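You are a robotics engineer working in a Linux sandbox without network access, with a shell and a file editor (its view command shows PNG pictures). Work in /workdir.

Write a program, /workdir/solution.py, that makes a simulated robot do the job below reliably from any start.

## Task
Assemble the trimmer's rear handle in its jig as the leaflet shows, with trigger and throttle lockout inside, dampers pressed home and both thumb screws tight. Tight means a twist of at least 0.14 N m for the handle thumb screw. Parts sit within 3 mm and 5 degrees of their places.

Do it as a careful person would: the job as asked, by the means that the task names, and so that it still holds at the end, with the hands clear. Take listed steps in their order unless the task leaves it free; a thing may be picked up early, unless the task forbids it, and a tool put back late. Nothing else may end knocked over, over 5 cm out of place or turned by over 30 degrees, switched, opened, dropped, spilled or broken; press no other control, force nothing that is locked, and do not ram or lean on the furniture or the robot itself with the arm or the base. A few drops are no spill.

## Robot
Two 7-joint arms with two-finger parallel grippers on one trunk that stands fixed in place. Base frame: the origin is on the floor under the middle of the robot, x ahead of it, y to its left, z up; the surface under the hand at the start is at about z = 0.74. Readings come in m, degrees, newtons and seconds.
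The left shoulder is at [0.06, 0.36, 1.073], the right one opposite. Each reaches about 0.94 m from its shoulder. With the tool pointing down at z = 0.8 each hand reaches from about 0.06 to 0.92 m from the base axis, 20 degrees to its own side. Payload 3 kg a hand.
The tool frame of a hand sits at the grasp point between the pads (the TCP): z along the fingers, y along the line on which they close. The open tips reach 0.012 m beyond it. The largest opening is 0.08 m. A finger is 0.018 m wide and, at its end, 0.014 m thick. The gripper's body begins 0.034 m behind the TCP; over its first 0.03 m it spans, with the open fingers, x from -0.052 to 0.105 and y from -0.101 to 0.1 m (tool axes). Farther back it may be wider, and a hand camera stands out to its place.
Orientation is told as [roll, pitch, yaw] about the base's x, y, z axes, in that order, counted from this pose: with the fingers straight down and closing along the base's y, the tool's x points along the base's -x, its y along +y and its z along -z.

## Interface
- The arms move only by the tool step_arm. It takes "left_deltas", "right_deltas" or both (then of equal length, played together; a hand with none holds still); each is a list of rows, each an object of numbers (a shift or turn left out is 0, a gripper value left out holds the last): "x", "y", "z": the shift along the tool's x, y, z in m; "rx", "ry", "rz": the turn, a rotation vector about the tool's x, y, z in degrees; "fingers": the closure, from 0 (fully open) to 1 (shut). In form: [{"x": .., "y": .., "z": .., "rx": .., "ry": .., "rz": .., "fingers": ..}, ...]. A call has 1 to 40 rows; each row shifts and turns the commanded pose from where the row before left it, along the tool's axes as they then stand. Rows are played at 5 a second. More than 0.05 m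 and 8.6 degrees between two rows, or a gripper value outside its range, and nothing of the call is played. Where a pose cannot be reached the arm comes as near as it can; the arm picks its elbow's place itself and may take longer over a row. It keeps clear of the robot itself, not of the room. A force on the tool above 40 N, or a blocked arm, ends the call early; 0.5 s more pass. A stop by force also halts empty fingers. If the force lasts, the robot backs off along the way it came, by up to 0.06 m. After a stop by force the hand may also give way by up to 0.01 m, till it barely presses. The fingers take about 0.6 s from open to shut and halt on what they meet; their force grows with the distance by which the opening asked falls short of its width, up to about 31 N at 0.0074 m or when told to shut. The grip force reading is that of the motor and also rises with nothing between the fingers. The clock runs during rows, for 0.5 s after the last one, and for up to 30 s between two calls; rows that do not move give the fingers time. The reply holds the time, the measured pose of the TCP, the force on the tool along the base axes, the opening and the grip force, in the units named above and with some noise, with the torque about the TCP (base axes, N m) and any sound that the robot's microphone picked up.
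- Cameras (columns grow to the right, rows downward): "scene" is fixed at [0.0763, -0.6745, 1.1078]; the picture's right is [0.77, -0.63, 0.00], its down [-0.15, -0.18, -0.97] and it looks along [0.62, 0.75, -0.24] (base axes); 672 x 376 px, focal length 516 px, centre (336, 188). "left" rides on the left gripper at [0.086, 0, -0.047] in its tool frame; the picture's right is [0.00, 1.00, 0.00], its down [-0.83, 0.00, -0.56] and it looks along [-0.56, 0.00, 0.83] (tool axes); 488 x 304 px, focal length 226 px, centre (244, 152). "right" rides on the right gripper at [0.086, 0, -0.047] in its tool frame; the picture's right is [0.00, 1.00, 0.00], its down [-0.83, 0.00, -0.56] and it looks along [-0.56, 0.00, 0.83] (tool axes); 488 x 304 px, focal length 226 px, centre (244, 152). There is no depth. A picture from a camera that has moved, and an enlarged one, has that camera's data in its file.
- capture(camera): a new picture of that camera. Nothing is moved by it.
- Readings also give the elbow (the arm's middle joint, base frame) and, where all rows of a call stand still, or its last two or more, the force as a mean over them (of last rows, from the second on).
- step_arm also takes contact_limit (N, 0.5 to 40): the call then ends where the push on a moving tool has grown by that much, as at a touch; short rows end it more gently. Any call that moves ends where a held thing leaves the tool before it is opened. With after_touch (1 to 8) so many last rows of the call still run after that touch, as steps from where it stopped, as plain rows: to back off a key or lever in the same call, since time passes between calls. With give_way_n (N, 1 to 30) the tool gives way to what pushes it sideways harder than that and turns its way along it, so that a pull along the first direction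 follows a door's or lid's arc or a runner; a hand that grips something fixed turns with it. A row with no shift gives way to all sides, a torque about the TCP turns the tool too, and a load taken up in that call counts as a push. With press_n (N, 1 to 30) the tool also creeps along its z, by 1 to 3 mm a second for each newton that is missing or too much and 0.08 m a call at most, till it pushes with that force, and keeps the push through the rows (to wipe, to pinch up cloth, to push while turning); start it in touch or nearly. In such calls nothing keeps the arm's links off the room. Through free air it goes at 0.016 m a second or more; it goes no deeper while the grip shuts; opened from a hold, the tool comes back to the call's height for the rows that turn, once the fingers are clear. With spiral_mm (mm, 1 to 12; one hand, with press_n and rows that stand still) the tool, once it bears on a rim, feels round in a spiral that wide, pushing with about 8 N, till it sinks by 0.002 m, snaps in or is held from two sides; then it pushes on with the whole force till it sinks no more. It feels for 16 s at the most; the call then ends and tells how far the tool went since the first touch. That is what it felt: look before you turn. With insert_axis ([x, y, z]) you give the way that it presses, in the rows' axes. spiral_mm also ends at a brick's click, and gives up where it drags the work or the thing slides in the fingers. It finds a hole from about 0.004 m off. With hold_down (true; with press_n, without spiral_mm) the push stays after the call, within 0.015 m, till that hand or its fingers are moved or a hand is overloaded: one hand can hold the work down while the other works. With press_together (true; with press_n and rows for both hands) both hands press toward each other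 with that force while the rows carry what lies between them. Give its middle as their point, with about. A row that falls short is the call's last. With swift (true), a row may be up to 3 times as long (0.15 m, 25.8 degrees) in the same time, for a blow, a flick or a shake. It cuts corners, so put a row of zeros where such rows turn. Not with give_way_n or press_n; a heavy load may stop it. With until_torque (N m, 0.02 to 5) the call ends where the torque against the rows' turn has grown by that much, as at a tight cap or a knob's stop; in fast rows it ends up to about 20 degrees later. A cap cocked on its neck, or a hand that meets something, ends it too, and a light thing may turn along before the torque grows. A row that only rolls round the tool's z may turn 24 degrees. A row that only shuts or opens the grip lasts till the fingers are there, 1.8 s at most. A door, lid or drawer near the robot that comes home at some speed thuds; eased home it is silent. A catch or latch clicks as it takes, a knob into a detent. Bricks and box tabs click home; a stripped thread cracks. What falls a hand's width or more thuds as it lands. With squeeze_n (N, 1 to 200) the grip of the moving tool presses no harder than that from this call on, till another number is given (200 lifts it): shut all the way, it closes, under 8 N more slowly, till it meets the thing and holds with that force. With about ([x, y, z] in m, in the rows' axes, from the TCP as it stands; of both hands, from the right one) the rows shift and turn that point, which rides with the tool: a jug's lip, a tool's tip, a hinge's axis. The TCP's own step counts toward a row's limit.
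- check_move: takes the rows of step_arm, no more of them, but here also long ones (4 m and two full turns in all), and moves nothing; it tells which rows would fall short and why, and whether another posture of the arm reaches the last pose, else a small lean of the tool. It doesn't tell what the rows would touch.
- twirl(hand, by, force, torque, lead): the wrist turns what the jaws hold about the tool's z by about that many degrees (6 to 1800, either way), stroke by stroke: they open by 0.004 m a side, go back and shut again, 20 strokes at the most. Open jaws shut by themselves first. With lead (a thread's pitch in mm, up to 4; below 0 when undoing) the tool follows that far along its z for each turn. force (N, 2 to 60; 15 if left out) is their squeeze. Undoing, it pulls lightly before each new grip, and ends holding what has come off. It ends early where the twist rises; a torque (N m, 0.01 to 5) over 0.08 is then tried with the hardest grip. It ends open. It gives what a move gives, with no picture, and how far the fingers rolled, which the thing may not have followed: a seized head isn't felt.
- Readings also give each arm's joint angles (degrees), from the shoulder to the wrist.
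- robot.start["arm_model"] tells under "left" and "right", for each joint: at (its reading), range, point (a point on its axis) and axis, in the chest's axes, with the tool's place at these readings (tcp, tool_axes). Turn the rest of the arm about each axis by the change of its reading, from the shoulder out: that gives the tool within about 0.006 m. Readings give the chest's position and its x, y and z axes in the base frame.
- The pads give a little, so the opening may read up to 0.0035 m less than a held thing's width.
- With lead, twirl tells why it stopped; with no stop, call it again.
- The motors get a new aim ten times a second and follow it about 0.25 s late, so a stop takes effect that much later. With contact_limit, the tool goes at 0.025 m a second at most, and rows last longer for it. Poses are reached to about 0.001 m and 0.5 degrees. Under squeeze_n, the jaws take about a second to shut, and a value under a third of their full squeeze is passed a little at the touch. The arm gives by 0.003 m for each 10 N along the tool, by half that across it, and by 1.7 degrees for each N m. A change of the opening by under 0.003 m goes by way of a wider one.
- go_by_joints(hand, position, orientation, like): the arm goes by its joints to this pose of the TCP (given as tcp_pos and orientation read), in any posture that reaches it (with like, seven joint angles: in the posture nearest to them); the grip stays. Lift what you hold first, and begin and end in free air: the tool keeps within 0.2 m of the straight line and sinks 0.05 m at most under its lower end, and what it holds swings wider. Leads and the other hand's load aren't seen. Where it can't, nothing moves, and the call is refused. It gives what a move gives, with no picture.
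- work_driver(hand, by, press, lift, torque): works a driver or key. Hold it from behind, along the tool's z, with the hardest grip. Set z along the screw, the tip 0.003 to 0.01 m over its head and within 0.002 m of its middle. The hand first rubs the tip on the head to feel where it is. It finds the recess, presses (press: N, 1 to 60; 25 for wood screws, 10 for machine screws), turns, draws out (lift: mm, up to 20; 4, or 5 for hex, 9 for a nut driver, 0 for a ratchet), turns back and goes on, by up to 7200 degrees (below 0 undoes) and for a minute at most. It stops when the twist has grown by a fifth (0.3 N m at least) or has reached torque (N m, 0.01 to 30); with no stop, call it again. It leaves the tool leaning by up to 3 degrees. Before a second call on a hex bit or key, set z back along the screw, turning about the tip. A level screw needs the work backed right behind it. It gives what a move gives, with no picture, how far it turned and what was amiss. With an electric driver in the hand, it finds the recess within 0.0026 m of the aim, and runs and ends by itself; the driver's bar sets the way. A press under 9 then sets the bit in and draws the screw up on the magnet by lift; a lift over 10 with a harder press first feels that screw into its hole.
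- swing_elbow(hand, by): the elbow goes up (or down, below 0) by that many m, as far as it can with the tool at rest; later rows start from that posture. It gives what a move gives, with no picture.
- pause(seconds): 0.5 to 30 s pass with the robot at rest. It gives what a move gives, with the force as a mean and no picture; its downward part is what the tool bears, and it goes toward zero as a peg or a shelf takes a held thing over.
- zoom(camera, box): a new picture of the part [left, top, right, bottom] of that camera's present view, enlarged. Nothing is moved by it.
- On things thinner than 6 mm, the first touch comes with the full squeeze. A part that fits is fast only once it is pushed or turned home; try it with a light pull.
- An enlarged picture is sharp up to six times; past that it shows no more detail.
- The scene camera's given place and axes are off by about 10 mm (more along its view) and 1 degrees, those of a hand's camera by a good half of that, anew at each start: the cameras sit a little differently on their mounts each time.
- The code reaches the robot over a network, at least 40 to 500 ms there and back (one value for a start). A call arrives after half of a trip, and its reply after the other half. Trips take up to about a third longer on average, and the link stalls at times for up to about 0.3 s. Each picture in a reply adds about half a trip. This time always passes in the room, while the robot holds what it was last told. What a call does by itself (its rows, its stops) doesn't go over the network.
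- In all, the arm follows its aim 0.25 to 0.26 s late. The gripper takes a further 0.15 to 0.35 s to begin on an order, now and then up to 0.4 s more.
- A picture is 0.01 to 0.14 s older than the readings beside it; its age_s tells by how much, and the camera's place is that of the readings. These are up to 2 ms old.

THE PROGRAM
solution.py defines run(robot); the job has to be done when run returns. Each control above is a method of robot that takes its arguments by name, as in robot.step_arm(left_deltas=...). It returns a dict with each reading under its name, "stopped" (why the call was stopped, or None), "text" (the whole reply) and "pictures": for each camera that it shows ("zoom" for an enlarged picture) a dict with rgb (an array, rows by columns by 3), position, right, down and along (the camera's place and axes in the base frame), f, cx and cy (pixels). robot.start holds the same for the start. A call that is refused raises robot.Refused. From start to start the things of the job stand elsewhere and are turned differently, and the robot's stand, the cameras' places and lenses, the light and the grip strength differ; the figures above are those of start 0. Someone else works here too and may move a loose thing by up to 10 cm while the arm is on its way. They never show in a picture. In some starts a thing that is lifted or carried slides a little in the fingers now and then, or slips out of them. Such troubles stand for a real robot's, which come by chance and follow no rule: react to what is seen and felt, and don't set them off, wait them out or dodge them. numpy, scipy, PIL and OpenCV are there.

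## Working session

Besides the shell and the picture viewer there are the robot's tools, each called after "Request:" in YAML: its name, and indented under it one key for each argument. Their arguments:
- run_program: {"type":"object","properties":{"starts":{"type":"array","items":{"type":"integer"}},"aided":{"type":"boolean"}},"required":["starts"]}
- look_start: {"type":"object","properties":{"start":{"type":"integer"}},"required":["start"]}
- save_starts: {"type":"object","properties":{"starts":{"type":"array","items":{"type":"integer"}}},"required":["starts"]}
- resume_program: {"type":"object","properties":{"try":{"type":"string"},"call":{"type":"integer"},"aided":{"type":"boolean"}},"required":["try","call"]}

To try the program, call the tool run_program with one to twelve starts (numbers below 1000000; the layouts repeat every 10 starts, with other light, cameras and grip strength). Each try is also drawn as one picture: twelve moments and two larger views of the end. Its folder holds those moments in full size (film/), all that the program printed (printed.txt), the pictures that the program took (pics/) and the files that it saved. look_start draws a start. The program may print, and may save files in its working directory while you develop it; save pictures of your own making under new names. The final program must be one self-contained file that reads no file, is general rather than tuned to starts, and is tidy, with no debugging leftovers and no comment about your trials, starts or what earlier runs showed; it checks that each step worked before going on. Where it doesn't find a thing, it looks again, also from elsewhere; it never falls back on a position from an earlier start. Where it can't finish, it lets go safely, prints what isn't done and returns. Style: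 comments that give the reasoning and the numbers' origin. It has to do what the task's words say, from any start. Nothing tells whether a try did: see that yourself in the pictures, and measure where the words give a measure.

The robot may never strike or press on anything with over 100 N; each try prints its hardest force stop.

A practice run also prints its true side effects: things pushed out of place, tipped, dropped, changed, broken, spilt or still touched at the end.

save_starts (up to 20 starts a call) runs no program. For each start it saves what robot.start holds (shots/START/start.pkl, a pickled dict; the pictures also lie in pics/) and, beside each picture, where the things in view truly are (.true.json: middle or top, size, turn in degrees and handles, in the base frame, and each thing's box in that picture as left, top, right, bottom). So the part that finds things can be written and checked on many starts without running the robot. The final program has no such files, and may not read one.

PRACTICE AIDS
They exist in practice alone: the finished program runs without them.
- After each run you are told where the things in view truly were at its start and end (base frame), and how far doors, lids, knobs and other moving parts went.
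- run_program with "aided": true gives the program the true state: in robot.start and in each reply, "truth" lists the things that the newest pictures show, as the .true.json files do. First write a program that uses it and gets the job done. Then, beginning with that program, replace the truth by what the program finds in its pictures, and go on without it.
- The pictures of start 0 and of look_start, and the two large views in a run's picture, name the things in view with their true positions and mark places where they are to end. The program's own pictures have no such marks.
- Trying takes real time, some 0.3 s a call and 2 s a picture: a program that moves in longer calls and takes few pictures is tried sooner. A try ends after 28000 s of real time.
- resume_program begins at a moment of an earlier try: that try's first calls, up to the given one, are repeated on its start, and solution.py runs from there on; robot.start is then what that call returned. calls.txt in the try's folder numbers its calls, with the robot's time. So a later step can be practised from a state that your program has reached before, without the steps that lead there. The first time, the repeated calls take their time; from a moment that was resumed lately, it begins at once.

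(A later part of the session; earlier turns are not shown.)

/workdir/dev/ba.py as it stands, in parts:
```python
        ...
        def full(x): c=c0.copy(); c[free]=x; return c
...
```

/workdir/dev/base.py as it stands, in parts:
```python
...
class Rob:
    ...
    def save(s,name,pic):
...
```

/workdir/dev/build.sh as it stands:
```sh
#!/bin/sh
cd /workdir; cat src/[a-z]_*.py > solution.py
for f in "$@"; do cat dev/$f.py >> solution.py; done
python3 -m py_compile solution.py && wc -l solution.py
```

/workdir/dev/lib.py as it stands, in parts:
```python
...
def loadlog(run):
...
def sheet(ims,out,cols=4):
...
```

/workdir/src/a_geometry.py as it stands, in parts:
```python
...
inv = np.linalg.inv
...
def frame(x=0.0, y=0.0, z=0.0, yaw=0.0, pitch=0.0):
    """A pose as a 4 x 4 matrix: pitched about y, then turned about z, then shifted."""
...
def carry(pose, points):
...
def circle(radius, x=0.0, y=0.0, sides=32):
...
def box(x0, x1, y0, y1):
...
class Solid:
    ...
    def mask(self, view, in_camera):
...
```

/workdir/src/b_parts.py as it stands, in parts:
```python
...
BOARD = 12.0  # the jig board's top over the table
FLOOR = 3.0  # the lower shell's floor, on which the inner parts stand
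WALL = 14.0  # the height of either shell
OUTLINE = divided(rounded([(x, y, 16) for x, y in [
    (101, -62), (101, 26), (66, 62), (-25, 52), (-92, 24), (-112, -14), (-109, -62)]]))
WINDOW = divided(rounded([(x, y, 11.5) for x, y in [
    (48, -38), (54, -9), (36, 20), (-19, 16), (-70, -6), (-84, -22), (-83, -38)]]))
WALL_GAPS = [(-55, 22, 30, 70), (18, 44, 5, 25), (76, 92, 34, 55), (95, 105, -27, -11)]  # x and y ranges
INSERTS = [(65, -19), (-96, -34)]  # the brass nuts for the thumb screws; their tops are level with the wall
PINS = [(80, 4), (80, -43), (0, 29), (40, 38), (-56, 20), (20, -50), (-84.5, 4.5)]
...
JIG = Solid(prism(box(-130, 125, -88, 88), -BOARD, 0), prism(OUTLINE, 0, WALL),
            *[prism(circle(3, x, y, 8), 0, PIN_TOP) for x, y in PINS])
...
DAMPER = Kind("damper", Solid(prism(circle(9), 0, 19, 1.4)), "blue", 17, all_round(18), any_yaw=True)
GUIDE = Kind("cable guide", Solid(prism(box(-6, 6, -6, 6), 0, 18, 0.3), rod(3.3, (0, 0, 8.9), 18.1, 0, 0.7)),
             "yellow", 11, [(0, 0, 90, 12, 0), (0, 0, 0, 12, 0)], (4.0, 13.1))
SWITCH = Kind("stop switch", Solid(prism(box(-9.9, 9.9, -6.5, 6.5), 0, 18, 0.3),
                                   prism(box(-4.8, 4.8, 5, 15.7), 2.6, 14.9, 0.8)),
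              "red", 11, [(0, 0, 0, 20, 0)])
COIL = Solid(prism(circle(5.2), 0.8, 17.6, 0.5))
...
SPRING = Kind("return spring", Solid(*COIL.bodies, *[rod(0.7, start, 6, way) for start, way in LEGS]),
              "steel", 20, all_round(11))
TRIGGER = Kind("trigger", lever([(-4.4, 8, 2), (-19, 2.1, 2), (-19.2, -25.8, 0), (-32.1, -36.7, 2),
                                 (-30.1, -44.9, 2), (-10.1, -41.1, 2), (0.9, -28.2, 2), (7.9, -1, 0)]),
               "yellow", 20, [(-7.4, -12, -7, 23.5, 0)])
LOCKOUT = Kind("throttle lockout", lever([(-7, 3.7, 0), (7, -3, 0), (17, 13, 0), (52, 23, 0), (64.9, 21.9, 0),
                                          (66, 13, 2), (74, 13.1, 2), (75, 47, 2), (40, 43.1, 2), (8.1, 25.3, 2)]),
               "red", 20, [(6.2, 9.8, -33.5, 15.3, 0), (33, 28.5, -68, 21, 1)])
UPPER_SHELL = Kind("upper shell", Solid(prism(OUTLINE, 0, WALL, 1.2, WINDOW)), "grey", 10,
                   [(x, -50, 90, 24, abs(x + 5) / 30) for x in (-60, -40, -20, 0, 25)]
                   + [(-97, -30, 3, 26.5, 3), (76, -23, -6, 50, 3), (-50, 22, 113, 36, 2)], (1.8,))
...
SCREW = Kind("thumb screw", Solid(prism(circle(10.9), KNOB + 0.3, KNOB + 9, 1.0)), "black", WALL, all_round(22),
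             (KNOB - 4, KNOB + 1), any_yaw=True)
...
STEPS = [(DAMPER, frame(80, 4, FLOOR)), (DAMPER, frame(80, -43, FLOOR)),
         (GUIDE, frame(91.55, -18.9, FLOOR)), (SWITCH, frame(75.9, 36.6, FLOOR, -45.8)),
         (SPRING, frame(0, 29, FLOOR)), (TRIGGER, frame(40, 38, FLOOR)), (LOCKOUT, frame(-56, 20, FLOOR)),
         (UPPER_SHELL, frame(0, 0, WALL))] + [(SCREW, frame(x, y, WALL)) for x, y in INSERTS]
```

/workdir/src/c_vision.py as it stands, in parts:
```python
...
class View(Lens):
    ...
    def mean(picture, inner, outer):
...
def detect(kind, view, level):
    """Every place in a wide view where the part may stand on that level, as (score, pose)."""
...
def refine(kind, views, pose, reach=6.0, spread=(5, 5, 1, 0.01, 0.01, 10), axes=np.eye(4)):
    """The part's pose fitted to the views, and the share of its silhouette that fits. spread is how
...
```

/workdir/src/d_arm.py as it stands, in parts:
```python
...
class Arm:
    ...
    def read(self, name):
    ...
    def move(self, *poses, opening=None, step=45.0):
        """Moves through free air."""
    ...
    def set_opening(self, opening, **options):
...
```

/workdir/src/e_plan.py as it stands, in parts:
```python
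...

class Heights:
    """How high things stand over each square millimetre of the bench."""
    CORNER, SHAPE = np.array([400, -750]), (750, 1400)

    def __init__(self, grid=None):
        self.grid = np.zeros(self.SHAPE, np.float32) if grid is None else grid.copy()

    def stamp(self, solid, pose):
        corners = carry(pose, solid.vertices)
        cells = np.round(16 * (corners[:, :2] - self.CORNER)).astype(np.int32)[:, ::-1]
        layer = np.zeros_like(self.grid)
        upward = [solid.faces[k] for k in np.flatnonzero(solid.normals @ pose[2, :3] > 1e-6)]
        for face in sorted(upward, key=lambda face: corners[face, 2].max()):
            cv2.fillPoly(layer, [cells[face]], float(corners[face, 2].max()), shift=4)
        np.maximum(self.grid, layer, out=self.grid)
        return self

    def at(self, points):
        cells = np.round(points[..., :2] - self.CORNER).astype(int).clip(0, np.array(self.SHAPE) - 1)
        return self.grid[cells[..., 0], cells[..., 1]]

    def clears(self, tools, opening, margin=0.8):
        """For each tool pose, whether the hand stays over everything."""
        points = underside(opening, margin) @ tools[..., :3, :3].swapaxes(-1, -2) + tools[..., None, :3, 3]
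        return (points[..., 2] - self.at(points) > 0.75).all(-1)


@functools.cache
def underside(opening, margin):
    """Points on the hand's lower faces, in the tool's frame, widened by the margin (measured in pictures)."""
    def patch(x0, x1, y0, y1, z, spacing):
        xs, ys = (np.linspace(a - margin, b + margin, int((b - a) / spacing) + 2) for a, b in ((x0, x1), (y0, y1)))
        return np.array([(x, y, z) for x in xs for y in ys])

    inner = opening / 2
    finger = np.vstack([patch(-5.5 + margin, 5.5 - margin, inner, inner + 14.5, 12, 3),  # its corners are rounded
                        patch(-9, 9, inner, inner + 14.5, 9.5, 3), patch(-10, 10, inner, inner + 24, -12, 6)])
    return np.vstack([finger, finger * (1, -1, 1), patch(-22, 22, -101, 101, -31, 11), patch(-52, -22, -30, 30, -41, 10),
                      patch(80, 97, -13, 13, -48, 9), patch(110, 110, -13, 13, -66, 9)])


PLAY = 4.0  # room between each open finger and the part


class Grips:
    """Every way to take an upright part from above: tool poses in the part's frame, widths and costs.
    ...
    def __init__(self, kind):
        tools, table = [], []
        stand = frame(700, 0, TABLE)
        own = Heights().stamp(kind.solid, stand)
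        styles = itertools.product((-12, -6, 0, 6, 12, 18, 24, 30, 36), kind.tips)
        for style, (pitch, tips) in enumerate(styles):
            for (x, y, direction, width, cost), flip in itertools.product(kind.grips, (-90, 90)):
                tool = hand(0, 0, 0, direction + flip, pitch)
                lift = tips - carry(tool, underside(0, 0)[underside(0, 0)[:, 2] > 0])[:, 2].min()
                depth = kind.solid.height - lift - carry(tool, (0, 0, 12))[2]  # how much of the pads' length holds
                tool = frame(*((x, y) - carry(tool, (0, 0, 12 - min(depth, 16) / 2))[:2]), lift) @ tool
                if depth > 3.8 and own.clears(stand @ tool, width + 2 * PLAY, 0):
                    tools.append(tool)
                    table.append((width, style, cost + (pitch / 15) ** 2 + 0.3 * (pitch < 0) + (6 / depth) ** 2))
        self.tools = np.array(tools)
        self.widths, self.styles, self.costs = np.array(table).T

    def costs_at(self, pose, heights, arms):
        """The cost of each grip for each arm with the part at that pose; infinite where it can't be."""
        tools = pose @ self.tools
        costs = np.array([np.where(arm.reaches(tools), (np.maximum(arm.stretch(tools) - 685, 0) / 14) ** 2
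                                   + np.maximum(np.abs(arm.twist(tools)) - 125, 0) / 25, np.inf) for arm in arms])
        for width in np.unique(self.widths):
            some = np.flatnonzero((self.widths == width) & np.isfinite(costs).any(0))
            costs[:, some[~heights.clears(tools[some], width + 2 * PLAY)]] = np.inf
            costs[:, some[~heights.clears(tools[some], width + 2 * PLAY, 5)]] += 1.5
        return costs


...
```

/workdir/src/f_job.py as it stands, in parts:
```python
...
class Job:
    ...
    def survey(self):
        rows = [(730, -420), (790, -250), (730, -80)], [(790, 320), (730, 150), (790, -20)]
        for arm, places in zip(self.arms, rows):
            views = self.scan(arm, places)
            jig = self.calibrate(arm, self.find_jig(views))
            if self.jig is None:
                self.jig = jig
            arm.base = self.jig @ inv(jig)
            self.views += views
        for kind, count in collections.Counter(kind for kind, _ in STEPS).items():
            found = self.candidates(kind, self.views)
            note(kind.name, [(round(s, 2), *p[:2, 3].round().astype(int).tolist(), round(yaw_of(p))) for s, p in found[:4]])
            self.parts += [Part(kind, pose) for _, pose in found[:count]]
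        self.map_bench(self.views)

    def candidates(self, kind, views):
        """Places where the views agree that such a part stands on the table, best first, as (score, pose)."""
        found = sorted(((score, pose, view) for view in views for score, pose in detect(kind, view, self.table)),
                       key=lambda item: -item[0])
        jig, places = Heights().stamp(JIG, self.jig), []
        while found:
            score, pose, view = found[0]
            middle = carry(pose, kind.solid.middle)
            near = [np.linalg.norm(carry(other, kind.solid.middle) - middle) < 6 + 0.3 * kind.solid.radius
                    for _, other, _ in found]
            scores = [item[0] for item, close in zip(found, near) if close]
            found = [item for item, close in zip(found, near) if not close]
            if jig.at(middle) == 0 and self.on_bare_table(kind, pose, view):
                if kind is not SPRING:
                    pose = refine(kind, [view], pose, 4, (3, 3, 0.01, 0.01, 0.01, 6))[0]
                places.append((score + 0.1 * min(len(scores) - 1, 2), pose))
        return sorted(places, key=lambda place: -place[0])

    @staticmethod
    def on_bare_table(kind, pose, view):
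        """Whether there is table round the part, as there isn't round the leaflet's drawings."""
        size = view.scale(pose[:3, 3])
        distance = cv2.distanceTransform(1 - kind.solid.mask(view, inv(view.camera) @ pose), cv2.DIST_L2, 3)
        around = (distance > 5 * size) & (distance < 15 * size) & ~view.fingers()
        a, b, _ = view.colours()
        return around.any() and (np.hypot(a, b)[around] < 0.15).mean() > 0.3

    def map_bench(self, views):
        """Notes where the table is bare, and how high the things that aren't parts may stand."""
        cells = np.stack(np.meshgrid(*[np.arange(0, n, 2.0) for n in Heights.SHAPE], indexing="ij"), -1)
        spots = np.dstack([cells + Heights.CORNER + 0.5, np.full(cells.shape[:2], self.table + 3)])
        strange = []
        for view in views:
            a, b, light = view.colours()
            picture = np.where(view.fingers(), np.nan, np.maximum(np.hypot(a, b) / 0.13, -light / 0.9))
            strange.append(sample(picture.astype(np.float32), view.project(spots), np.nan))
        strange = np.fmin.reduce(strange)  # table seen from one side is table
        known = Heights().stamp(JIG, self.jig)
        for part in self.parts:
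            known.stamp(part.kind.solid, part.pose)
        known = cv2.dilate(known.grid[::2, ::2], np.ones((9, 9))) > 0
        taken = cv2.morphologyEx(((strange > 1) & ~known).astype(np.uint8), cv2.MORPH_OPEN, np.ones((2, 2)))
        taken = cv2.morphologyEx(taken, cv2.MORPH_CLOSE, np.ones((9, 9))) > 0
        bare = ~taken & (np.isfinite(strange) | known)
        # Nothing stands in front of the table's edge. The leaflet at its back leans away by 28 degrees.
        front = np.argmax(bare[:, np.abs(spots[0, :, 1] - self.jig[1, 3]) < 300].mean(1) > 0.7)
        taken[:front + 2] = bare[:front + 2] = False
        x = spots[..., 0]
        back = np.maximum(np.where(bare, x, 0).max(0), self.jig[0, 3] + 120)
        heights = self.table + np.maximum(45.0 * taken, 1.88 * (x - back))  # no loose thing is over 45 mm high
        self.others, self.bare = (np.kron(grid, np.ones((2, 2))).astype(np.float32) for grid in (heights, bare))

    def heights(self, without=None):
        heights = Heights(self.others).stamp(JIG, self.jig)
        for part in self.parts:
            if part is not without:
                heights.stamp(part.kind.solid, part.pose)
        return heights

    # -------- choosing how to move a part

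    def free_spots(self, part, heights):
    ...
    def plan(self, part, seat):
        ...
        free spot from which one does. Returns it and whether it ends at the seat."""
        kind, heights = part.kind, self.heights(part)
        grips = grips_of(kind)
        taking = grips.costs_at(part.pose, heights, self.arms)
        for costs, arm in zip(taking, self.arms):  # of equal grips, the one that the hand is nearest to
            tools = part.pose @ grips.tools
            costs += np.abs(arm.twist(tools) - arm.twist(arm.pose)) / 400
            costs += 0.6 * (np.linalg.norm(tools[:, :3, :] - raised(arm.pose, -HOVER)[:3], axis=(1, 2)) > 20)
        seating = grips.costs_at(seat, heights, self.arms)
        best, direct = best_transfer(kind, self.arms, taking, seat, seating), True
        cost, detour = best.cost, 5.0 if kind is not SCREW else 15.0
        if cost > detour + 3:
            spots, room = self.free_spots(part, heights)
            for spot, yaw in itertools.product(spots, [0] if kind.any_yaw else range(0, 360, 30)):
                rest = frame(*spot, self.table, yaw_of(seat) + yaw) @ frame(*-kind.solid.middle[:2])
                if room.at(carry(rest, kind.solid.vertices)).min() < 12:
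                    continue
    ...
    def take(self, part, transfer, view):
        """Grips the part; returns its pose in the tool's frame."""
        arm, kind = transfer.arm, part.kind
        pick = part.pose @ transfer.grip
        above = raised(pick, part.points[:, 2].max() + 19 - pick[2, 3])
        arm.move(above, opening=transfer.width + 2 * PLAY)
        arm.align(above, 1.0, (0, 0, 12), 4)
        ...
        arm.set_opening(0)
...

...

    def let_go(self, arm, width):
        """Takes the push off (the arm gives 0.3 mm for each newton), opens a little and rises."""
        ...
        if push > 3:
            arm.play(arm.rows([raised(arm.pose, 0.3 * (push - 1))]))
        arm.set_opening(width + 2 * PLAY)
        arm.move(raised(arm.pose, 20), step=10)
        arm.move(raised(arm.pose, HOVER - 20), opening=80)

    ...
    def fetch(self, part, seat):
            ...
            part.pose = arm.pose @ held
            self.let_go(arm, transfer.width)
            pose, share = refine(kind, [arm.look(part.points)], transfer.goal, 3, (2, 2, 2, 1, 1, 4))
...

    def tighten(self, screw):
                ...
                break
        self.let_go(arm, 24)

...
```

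View /workdir/pics/b.png

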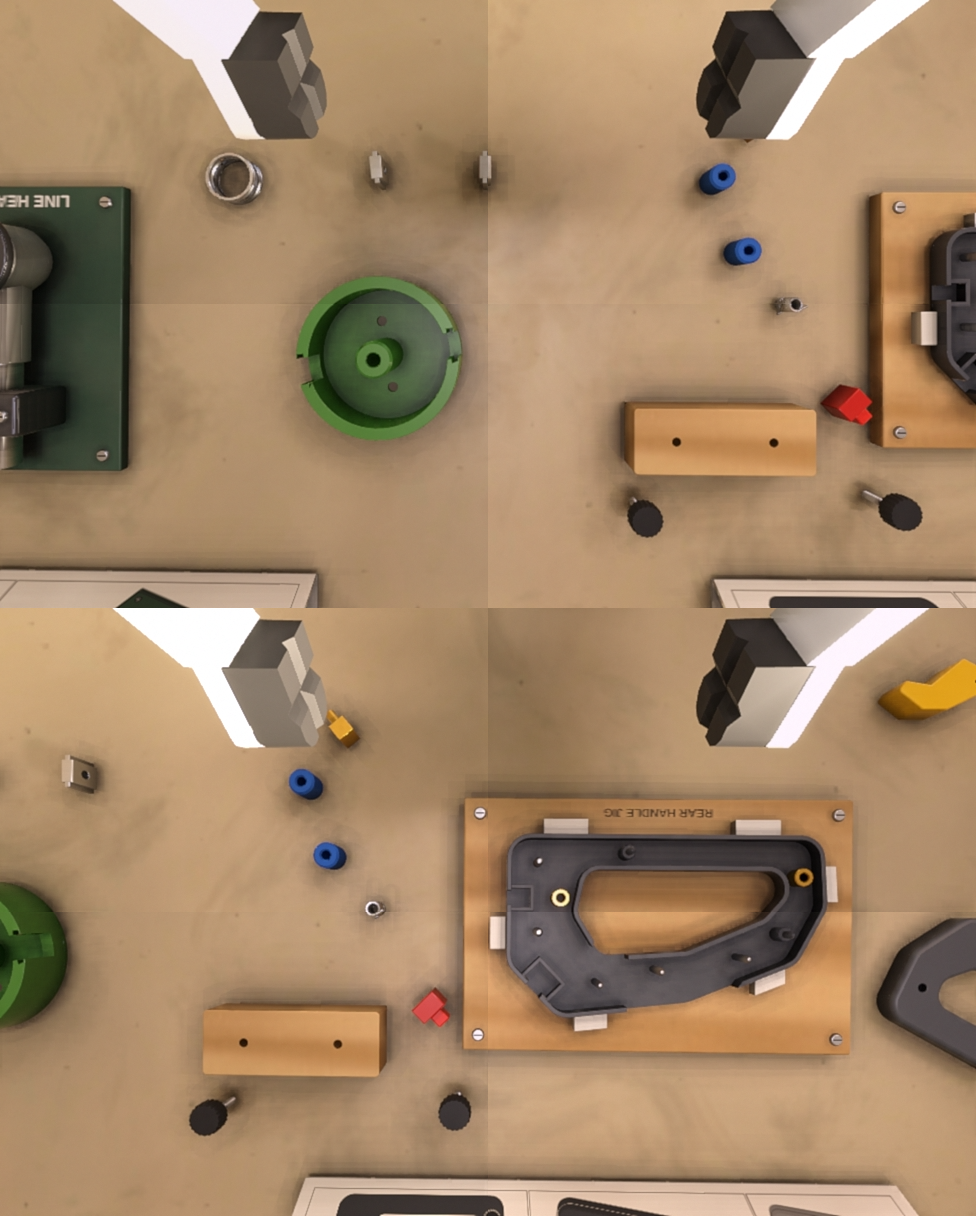

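```bash
cd /workdir/src; git add -A >/dev/null; git commit -qm "first draft" 2>&1 | tail -1; python3 - <<'EOF'
import re
p='f_job.py'; s=open(p).read()
s=s.replace('''rows = [(730, -420), (790, -250), (730, -80)], [(790, 320), (730, 150), (790, -20)]''','''rows = [(680, -420), (820, -280), (680, -120)], [(680, 310), (820, 170), (680, 40)]''')
s=s.replace('''        for kind, count in collections.Counter(kind for kind, _ in STEPS).items():
            found = self.candidates(kind, self.views)
''','''        # Of two parts that look alike the larger or plainer one comes first, and can't be found twice.
        for kind in (UPPER_SHELL, LOCKOUT, TRIGGER, SWITCH, GUIDE, DAMPER, SCREW, SPRING):
            count = sum(kind is other for other, _ in STEPS)
            found = self.candidates(kind, self.views)
''')
a=s.index('    def candidates'); b=s.index('    @staticmethod\n    def on_bare_table')
s=s[:a]+'''    def candidates(self, kind, views):
        """Places where the views agree that such a part stands on the table, best first, as (score, pose)."""
        found = []
        for view in views:
            explained = JIG.mask(view, inv(view.camera) @ self.jig)
            for part in self.parts:
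                explained |= part.kind.solid.mask(view, inv(view.camera) @ part.pose)
            for score, pose in detect(kind, view, self.table):
                if explained[kind.solid.mask(view, inv(view.camera) @ pose) > 0].mean() < 0.4:
                    found.append((score, pose, view))
        found.sort(key=lambda item: -item[0])
        places = []
        while found:
            score, pose, view = found[0]
            middle = carry(pose, kind.solid.middle)
            near = [np.linalg.norm(carry(other, kind.solid.middle) - middle) < 6 + 0.3 * kind.solid.radius
                    for _, other, _ in found]
            found = [item for item, close in zip(found, near) if not close]
            if self.on_bare_table(kind, pose, view):
                if kind is not SPRING:
                    pose = refine(kind, [view], pose, 4, (3, 3, 0.01, 0.01, 0.01, 6))[0]
                places.append((score + 0.1 * min(sum(near) - 1, 2), pose))
        return sorted(places, key=lambda place: -place[0])

'''+s[b:]
a=s.index('        bare = ~taken &'); b=s.index('    def heights(self')
s=s[:a]+'''        x = spots[..., 0]
        on_bench = carry(inv(self.jig), spots)[..., 1] > -FRONT
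        bare = ~taken & (np.isfinite(strange) | known) & on_bench
        # Behind the last bare spot of each strip stands the leaflet, leaning away by 28 degrees.
        back = np.maximum(np.where(bare, x, 0).max(0), self.jig[0, 3] + 120)
        heights = np.maximum(1.88 * (x - back), 0)
        count, labels = cv2.connectedComponents((taken & on_bench & (x < back)).astype(np.uint8))
        for thing in (labels == label for label in range(1, count)):
            size = sorted(cv2.minAreaRect(2 * np.argwhere(thing).astype(np.float32))[1])
            heights[thing] = BLOCK[2] if np.allclose(size, BLOCK[:2], atol=14) else TALLEST
        self.others, self.bare = (np.kron(grid, np.ones((2, 2))).astype(np.float32)
                                  for grid in (self.table + heights, bare))

'''+s[b:]
s=s.replace("arm.move(above, opening=transfer.width + 2 * PLAY)","arm.move(above, opening=self.heights(part).widest(pick, transfer.width))")
s=s.replace('''    def let_go(self, arm, width):''','''    def let_go(self, arm, opening):''').replace("        arm.set_opening(width + 2 * PLAY)\n","        arm.set_opening(opening)\n")
s=s.replace("self.let_go(arm, transfer.width)","self.let_go(arm, self.heights(part).widest(arm.pose, transfer.width))").replace("self.let_go(arm, 24)","self.let_go(arm, 32)")
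open(p,'w').write(s)
p='b_parts.py'; s=open(p).read()
s=s.replace('''FLOOR = 3.0''','''FRONT = 215.0  # the bench reaches 224 mm from the jig's origin toward the robot
BLOCK = (44.0, 120.0, 26.0)  # the wooden screw block
TALLEST = 45.0  # of the other things within reach, the line head's housing is the tallest, at 42 mm
FLOOR = 3.0''')
s=s.replace('[(0, 0, 0, 20, 0)])','[(0, 0, 0, 20, 0), (0, 4.6, 90, 22.2, 2)])')
s=s.replace('[(-7.4, -12, -7, 23.5, 0)]','[(-7.4, -12, -7, 23.5, 0), (-8, -16, 0, 23.5, 0), (-9, -27.7, -27, 22, 1), (-22, -36, 115, 17, 2), (-5, -17, 76, 50, 2)]')
open(p,'w').write(s)
p='e_plan.py'; s=open(p).read()
s=s.replace('''

@functools.cache
def underside''','''
    def widest(self, tool, width):
        """The opening that leaves the most play round a part of that width."""
        return next((width + 2 * play for play in PLAYS if self.clears(tool, width + 2 * play)), width + 2 * PLAYS[-1])


@functools.cache
def underside''')
s=s.replace('''PLAY = 4.0  # room between each open finger and the part


''','').replace('''class Heights:''','''PLAYS = (4.0, 3.0, 2.0)  # room between each open finger and the part: as much of it as there is space for


class Heights:''')
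s=s.replace("own.clears(stand @ tool, width + 2 * PLAY, 0)","own.clears(stand @ tool, width + 2 * PLAYS[-1], 0)")
s=s.replace('''            costs[:, some[~heights.clears(tools[some], width + 2 * PLAY)]] = np.inf
            costs[:, some[~heights.clears(tools[some], width + 2 * PLAY, 5)]] += 1.5
''','''            for play, margin, cost in ((PLAYS[0], 5, 1.5), (PLAYS[0], 0.8, 2), (PLAYS[-1], 0.8, 6), (PLAYS[-1], 0, np.inf)):
                some = some[~heights.clears(tools[some], width + 2 * play, margin)]
                costs[:, some] += cost
''')
s=s.replace("inner + 14.5","inner + 14")
open(p,'w').write(s)
p='../dev/t4.py'; s=open(p).read()
s=s.replace('''    for kind, count in collections.Counter(kind for kind, _ in STEPS).items():
''','''    for kind in (UPPER_SHELL, LOCKOUT, TRIGGER, SWITCH, GUIDE, DAMPER, SCREW, SPRING):
        count = sum(kind is other for other, _ in STEPS)
''')
open(p,'w').write(s)
EOF
cd ../dev; python3 t4.py 010_start0 010_start2 010_start5 2>&1 | tail -80
```

```text
bash: line 61: git: command not found
upper shell [(0.85, 831, 280, 61)]
throttle lockout [(0.91, 579, 301, 49)]
trigger [(0.97, 605, 211, 40)]
stop switch [(1.07, 827, -162, -46)]
cable guide [(0.84, 633, -223, -141)]
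damper [(0.99, 722, -232, 0), (0.97, 671, -249, 0)]
thumb screw [(1.08, 896, -140, 0), (0.95, 900, -306, 0)]
return spring [(1.06, 759, -199, 0), (0.71, 961, -213, 0), (0.69, 962, -176, 0), (0.6, 961, -118, 0)]
t 5.831932067871094
plan damper right direct cost 1.33 pitch 0.0 grip [ 0.  0. 24.] stretch 594.69 682.41
plan damper right direct cost 1.34 pitch 0.0 grip [ 0.  0. 24.] stretch 542.2 639.19
plan cable guide right direct cost 3.62 pitch 0.0 grip [ 0.   0.  25.1] stretch 510.73 656.95
plan stop switch right direct cost 7.26 pitch -12.0 grip [-0.   -1.99 24.88] stretch 677.96 698.85
plan return spring right direct cost 4.74 pitch -12.0 grip [-0.   -1.99 24.88] stretch 629.99 701.22
plan trigger left via [638.  98.] cost 22.92 pitch 18.0 grip [-20.5  -35.3   17.11] stretch 517.59 566.77
plan trigger right direct cost 14.41 pitch 24.0 grip [-25.55 -37.65  25.2 ] stretch 675.68 712.42
plan throttle lockout left direct cost 3.53 pitch 12.0 grip [ 5.16  8.23 24.88] stretch 457.74 683.0
plan upper shell left direct cost 6.49 pitch -6.0 grip [-50.6   21.75  14.31] stretch 658.83 699.92
plan thumb screw right direct cost 7.22 pitch 30.0 grip [-3.44  0.   33.14] stretch 703.36 588.46
plan thumb screw right direct cost 4.35 pitch 24.0 grip [-2.6  0.7 33.2] stretch 693.09 668.65
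upper shell [(0.93, 885, 67, -78)]
throttle lockout [(1.09, 716, 159, 132)]
trigger [(1.12, 710, 8, 169)]
stop switch [(1.01, 719, -402, -1)]
cable guide [(0.86, 642, -283, -59)]
damper [(0.93, 767, -370, 0), (0.83, 615, -243, 0)]
thumb screw [(1.1, 942, -280, 1), (1.01, 693, -140, 0)]
return spring [(0.88, 621, -98, 0), (0.66, 627, -231, 0), (0.57, 579, 42, 0), (0.56, 770, -352, 0)]
t 6.486042022705078
plan damper right direct cost 1.35 pitch 0.0 grip [ 0.  0. 24.] stretch 626.88 685.77
plan damper right direct cost 1.63 pitch 0.0 grip [ 0.  0. 24.] stretch 489.72 639.35
plan cable guide right direct cost 3.8 pitch 0.0 grip [ 0.   0.  25.1] stretch 508.59 662.08
plan stop switch right direct cost 5.0 pitch 12.0 grip [ 0.   -1.99 24.88] stretch 585.04 693.47
plan return spring right direct cost 3.33 pitch -12.0 grip [-0.52 -1.92 24.88] stretch 516.99 685.16
plan trigger left via [638. -69.] cost 18.3 pitch 24.0 grip [-7.12 -9.73 17.2 ] stretch 683.87 620.8
plan trigger right direct cost 10.25 pitch 24.0 grip [-25.55 -37.65  25.2 ] stretch 655.77 676.03
plan throttle lockout left via [636. -21.] cost 8.91 pitch 0.0 grip [ 6.2  9.8 16. ] stretch 597.49 622.32
plan throttle lockout right direct cost 4.25 pitch 18.0 grip [ 4.61  7.39 25.11] stretch 553.59 694.05
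plan upper shell left via [720.  45.] cost 10.95 pitch -12.0 grip [-61.35 -50.    14.68] stretch 702.97 569.8
plan upper shell right direct cost 1.29 pitch 0.0 grip [  0.  -50.   13.8] stretch 653.49 643.94
there is no way to take the thumb screw
plan thumb screw right direct cost 0.83 pitch 0.0 grip [ 0.  0. 32.] stretch 589.28 681.89
upper shell [(0.84, 772, 308, -72)]
throttle lockout [(0.96, 651, 237, 103)]
trigger [(0.82, 598, 184, 31)]
stop switch [(1.08, 760, -293, 114)]
cable guide [(0.76, 640, -333, -173)]
damper [(1.05, 916, -290, -1), (1.03, 792, -194, 0)]
thumb screw [(1.08, 696, -274, 0), (0.65, 759, -144, 0)]
return spring [(0.95, 885, 63, 0), (0.61, 902, -282, 0), (0.6, 697, -269, 0), (0.57, 913, -270, 0)]
t 7.437357425689697
plan damper right direct cost 9.48 pitch 30.0 grip [-4.94  0.   25.14] stretch 696.2 606.39
plan damper right direct cost 1.34 pitch 0.0 grip [ 0.  0. 24.] stretch 670.03 639.7
plan cable guide right direct cost 3.9 pitch 0.0 grip [ 0.   0.  25.1] stretch 502.34 657.44
plan stop switch right direct cost 5.1 pitch -12.0 grip [ 1.99  4.6  24.88] stretch 608.45 680.09
there is no way to take the return spring
   t 1.6
there is no way to take the trigger
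plan throttle lockout left direct cost 3.39 pitch 12.0 grip [ 5.16  8.23 24.88] stretch 557.21 681.36
plan upper shell left direct cost 1.42 pitch 0.0 grip [  0.  -50.   13.8] stretch 589.98 670.21
plan thumb screw right direct cost 0.82 pitch 0.0 grip [ 0.  0. 32.] stretch 561.23 665.23
plan thumb screw right direct cost 1.71 pitch 12.0 grip [ 0.89 -0.89 32.88] stretch 671.04 691.34bash: git: command not found
```

```bash
cd /workdir/dev; cat > t6.py <<'EOF'
from lib import *
S=7
im=np.full((140*S,230*S,3),255,np.uint8)
def P(p): p=np.asarray(p,float); return np.round(np.c_[(p[:,0]+118)*S,(72-p[:,1])*S]).astype(np.int32)
def poly(p,c,t=1): cv2.polylines(im,[P(p)],True,c,t,cv2.LINE_AA)
poly(OUTLINE,(90,90,90),2); poly(WINDOW,(90,90,90),2)
for g in WALL_GAPS: poly(box(*g),(200,200,200))
for x,y in PINS: poly(circle(2,x,y),(0,0,0))
for x,y in INSERTS: poly(circle(5.5,x,y),(200,150,0))
for kind,seat in STEPS[:7]:
    for b in kind.solid.bodies:
        for ring in b: poly(carry(seat,ring)[:,:2],(0,0,255))
    if kind in (TRIGGER,LOCKOUT,SWITCH):
        for k,(x,y,d,w,c) in enumerate(kind.grips):
            for s in (-1,1):
                b=box(s*w/2,s*(w/2+14),-9,9); poly(carry(seat@frame(x,y,0,d),np.c_[b,np.zeros(4)])[:,:2],[(255,0,0),(0,160,0),(255,0,255),(0,200,200),(255,128,0)][k])
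start,log=loadlog('010_start0')
ims=[r['pictures']['zoom']['rgb'][::-1,::-1] for n,k,r in log if n=='zoom']
Image.fromarray(im).save('/workdir/pics/a.png')
sheet([cv2.resize(i,None,fx=1.5,fy=1.5,interpolation=cv2.INTER_CUBIC) for i in ims[8:12]],'b',2)
EOF
python3 t6.py
```

```text
(no output)
```

View /workdir/pics/a.png

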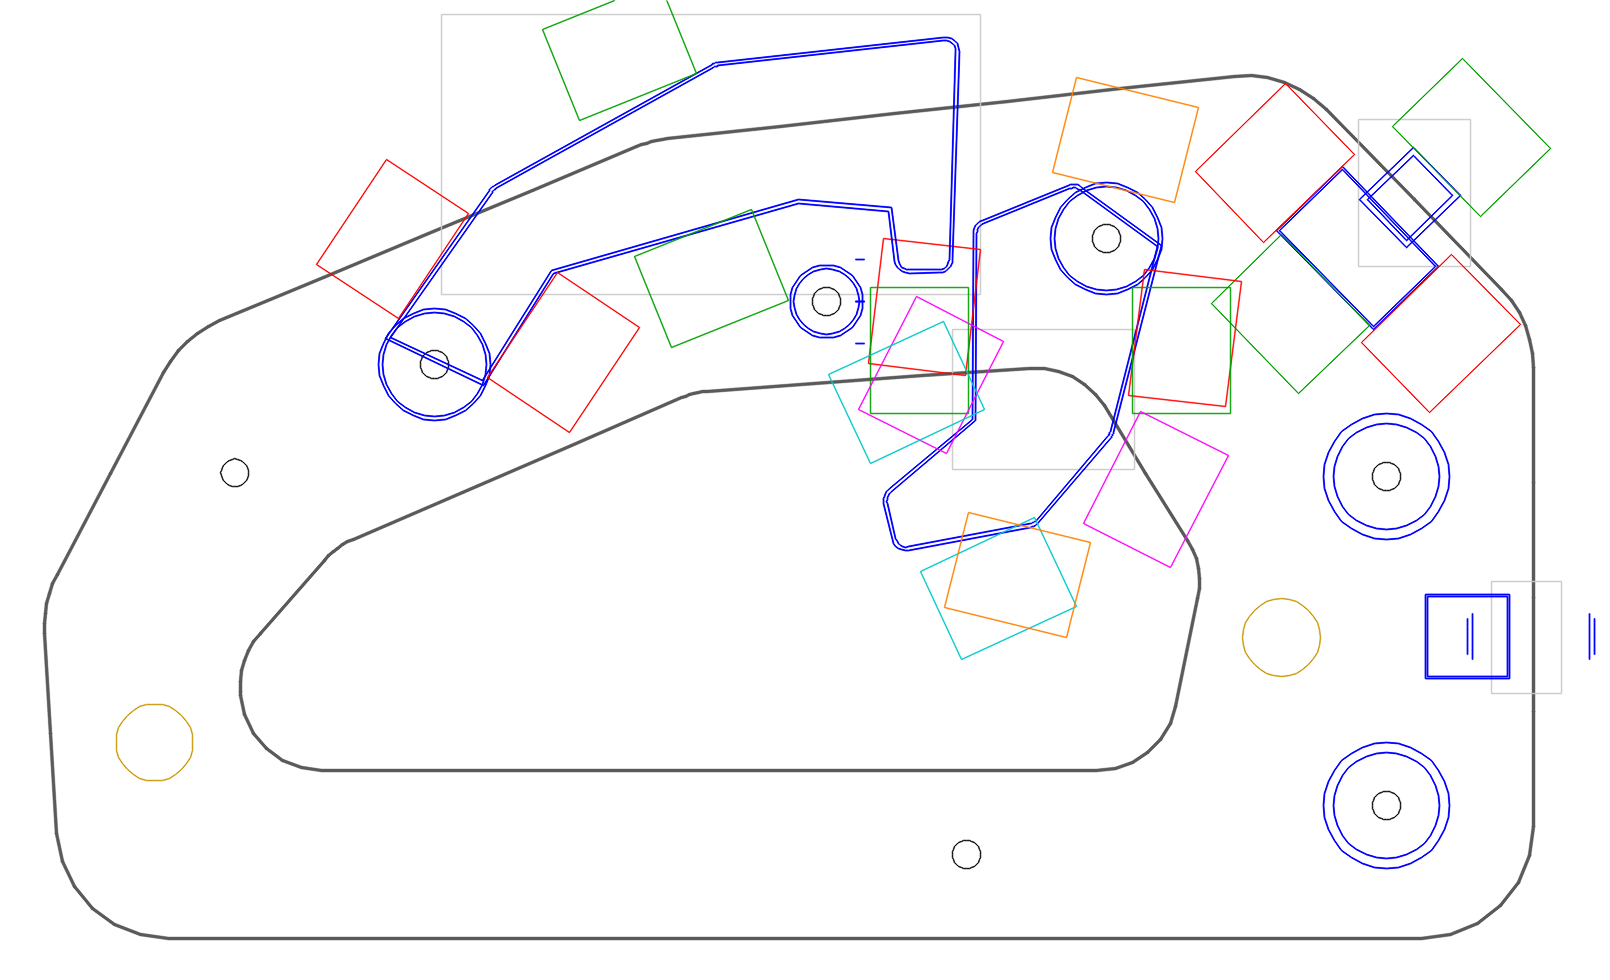

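View /workdir/pics/b.png

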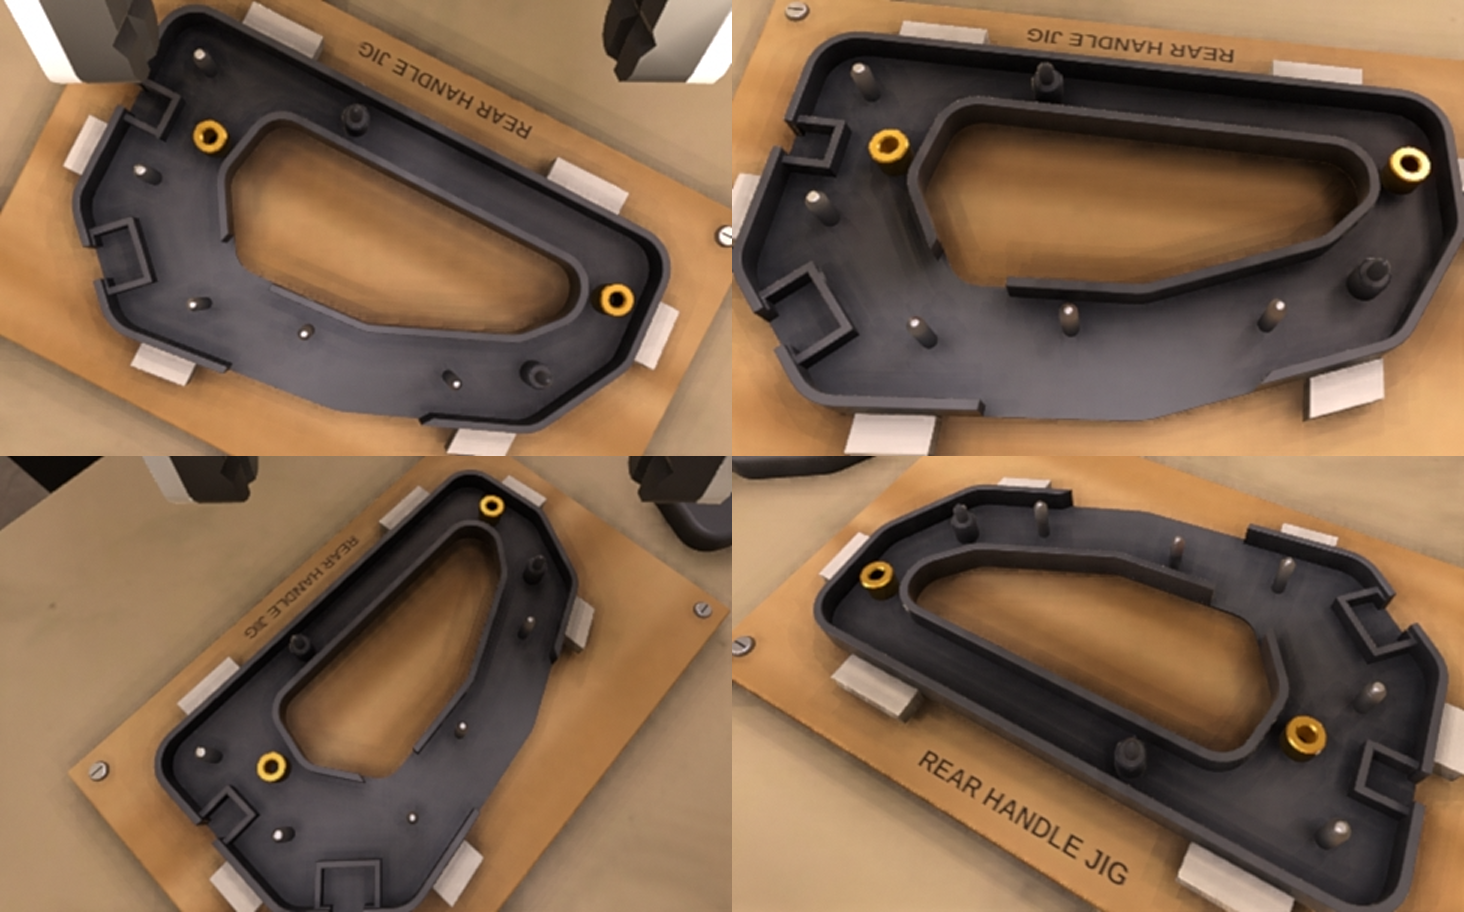

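```bash
cd /workdir/src; python3 - <<'EOF'
p='b_parts.py'; s=open(p).read()
s=s.replace('[(-7.4, -12, -7, 23.5, 0), (-8, -16, 0, 23.5, 0), (-9, -27.7, -27, 22, 1), (-22, -36, 115, 17, 2), (-5, -17, 76, 50, 2)]','[(-6.5, -15, 0, 25, 0)]')
open(p,'w').write(s)
p='e_plan.py'; s=open(p).read()
s=s.replace("PLAYS = (4.0, 3.0, 2.0)","PLAYS = (4.0, 3.0, 2.0, 1.0)")
s=s.replace("own.clears(stand @ tool, width + 2 * PLAYS[-1], 0)","own.clears(stand @ tool, width + 2 * PLAYS[2], 0)")
s=s.replace("((PLAYS[0], 5, 1.5), (PLAYS[0], 0.8, 2), (PLAYS[-1], 0.8, 6), (PLAYS[-1], 0, np.inf))","((4, 5, 1.5), (4, 0.8, 1.5), (2, 0.8, 3), (least, 0, np.inf))")
s=s.replace("def costs_at(self, pose, heights, arms):","def costs_at(self, pose, heights, arms, least=2.0):")
open(p,'w').write(s)
p='f_job.py'; s=open(p).read()
s=s.replace("seating = grips.costs_at(seat, heights, self.arms)","seating = grips.costs_at(seat, heights, self.arms, 0.5)")
open(p,'w').write(s)
EOF
cd ../dev; python3 t4.py 010_start0 010_start2 010_start5 2>&1 | grep -E "trigger|spring"; ./build.sh rec
```

```text
trigger [(0.97, 605, 211, 40)]
return spring [(1.06, 759, -199, 0), (0.71, 961, -213, 0), (0.69, 962, -176, 0), (0.6, 961, -118, 0)]
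plan return spring right direct cost 4.74 pitch -12.0 grip [-0.   -1.99 24.88] stretch 629.99 701.22
plan trigger right direct cost 9.86 pitch -12.0 grip [ -6.5  -16.89  24.88] stretch 698.41 681.43
trigger [(1.12, 710, 8, 169)]
return spring [(0.88, 621, -98, 0), (0.66, 627, -231, 0), (0.57, 579, 42, 0), (0.56, 770, -352, 0)]
plan return spring right direct cost 3.33 pitch -12.0 grip [-0.52 -1.92 24.88] stretch 516.99 685.16
plan trigger right direct cost 8.65 pitch 6.0 grip [ -6.5  -15.92  24.51] stretch 695.74 689.34
trigger [(0.82, 598, 184, 31)]
return spring [(0.95, 885, 63, 0), (0.61, 902, -282, 0), (0.6, 697, -269, 0), (0.57, 913, -270, 0)]
there is no way to take the return spring
plan trigger right direct cost 8.92 pitch -12.0 grip [ -6.5  -16.89  24.88] stretch 666.21 681.95
1233 solution.py
```

Request:
run_program:
  starts: [0]

```text
start 0: the program ran to its end; ended at 354 s after 252 calls; force stops 0; side effects: rh upper is still touched; picture: runs/011_start0/film.png
truly, at the start (base frame, m): upper handle shell middle [0.823, 0.277, 0.747], turned 61.0 degrees; throttle trigger middle [0.604, 0.191, 0.749], turned 40.0 degrees; throttle lockout lever middle [0.582, 0.339, 0.749], turned 49.0 degrees; return spring middle [0.758, -0.198, 0.749], turned 31.0 degrees; stop switch middle [0.83, -0.155, 0.749], turned -46.0 degrees; throttle cable guide middle [0.629, -0.225, 0.749], turned -140.0 degrees; vibration damper middle [0.671, -0.248, 0.749], turned 23.0 degrees; vibration damper middle [0.722, -0.23, 0.749], turned 90.0 degrees; handle thumb screw middle [0.899, -0.304, 0.757], turned -135.0 degrees; handle thumb screw middle [0.893, -0.139, 0.757], turned 56.0 degrees; line eyelet middle [0.665, -0.41, 0.75], turned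 -90.0 degrees; screw block middle [0.85, -0.25, 0.753], turned -90.0 degrees; line eyelet middle [0.665, -0.485, 0.75], turned -84.0 degrees; line head housing middle [0.795, -0.48, 0.761], turned -80.0 degrees; lower handle shell middle [0.769, 0.001, 0.763], turned -90.0 degrees; feed spring middle [0.67, -0.59, 0.747], turned -90.0 degrees
truly, at the end (base frame, m): upper handle shell middle [0.77, 0.002, 0.822], turned -89.0 degrees; throttle trigger middle [0.79, -0.033, 0.765], turned -91.0 degrees; throttle lockout lever middle [0.809, 0.018, 0.765], turned -90.0 degrees; return spring middle [0.799, -0.004, 0.765], turned -112.0 degrees; stop switch middle [0.81, -0.084, 0.765], turned -136.0 degrees; throttle cable guide middle [0.751, -0.102, 0.765], turned -90.0 degrees; vibration damper middle [0.727, -0.084, 0.766], turned 25.0 degrees; vibration damper middle [0.774, -0.084, 0.766], turned -115.0 degrees; handle thumb screw middle [0.899, -0.304, 0.757], turned -135.0 degrees; handle thumb screw middle [0.893, -0.139, 0.757], turned 56.0 degrees; lower handle shell middle [0.769, 0.001, 0.763], turned -90.0 degrees; leaflet middle [1.048, -0.037, 0.873], turned -90.0 degrees; line eyelet middle [0.665, -0.485, 0.75], turned -84.0 degrees; line eyelet middle [0.665, -0.41, 0.75], turned -90.0 degrees; screw block middle [0.85, -0.25, 0.753], turned -90.0 degrees; feed spring middle [0.67, -0.59, 0.747], turned -90.0 degrees
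.23
    lower [-1.07 -0.12 -3.79] [-0.4, 0.0, 0.0] stopped in row 14 (right hand): the force on the tool changed by as mu
    pressed {} [-1.37 -0.62 -1.59] [-6.4, -3.0, 11.2] chest axes: [[1.0, 0.0, 0.0005], [0.0, 1.0, 0.0001], [-0.0005, -0.0001, 1.0]]
  left at [ 0.63 -0.21  2.25  0.11  0.84 -0.34] 0.9 time 290.4
plan throttle lockout left direct cost 3.31 pitch 12.0 grip [ 5.16  8.23 24.88] stretch 453.2 682.54
  measured throttle lockout 1 [575.17 300.08 741.39  -0.    -0.    48.57] change [ 1.03 -0.29  0.11] 0.98
plan throttle lockout left direct cost 2.51 pitch 12.0 grip [ 5.16  8.23 24.88] stretch 454.33 682.54
    lower [-0.4  -0.05 -0.1 ] [-0.6, -0.1, -0.2] None
  measured throttle lockout 2 [575.1  300.2  741.95  -0.     0.    48.65] change [-0.07  0.12  0.56] 0.97
  shut 14.4 30.8 [0.1, 0.2, 0.5]
  in hand [-0.34 -0.22 -0.46 -0.31  0.11 -0.41] 0.99
  hold [ 0.07 -0.3   0.11  0.42  0.43 -0.28] moved 0.61 0.89 14.4
  local jig [ 0.23  0.15 -0.04  0.14] 0.47
  aligned [-0.1   0.03 -0.75] 0.22
    lower [-0.02  0.03 -3.92] [-0.4, -0.6, 1.2] stopped in row 14 (left hand): the force on the tool changed by as muc
    pressed {} [-0.12  0.13 -1.42] [-6.0, 2.1, 12.0] chest axes: [[1.0, 0.0, 0.0004], [0.0, 1.0, 0.0], [-0.0004, 0.0, 1.0]]
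  left at [ 0.28  0.39  2.86 -0.36  0.1  -0.45] 0.9 time 328.4
plan upper shell left direct cost 6.58 pitch -12.0 grip [-51.24  21.47  14.68] stretch 656.87 686.02
  measured upper shell 1 [826.22 280.7  741.29   0.    -0.    61.36] change [ 0.08 -0.17  0.01] 0.66
plan upper shell left direct cost 5.27 pitch -12.0 grip [-51.24  21.47  14.68] stretch 657.16 686.02
    lower [ 0.07  0.61 -0.91] [0.0, -0.4, 2.8] None
  measured upper shell 2 [826.28 280.64 741.64   0.    -0.    61.25] change [ 0.07 -0.06  0.35] 0.53
  shut 35.7 31.2 [0.8, -0.1, 2.1]
  in hand [-1.6  -0.09  0.56 -0.    0.48  0.13] 0.23
  hold [ 0.01 -0.05 -0.08 -0.05  0.32 -0.08] moved 0.36 0.08 35.7
Traceback (most recent call last):
  File "solution.py", line 1227, in run
    try: _run(rec)
         ~~~~^^^^^
  File "solution.py", line 1211, in run
    job.assemble()
    ~~~~~~~~~~~~^^
  File "solution.py", line 1200, in assemble
    self.fetch(part, seat)
    ~~~~~~~~~~^^^^^^^^^^^^
  File "solution.py", line 1159, in fetch
    held = self.check_hold(arm, part, held)
  File "solution.py", line 1124, in check_hold
    raise Trouble(f"the {kind.name} isn't seen in the fingers")
<run_path>.Trouble: the upper shell isn't seen in the fingers

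calls 252 cpu 23.6
```

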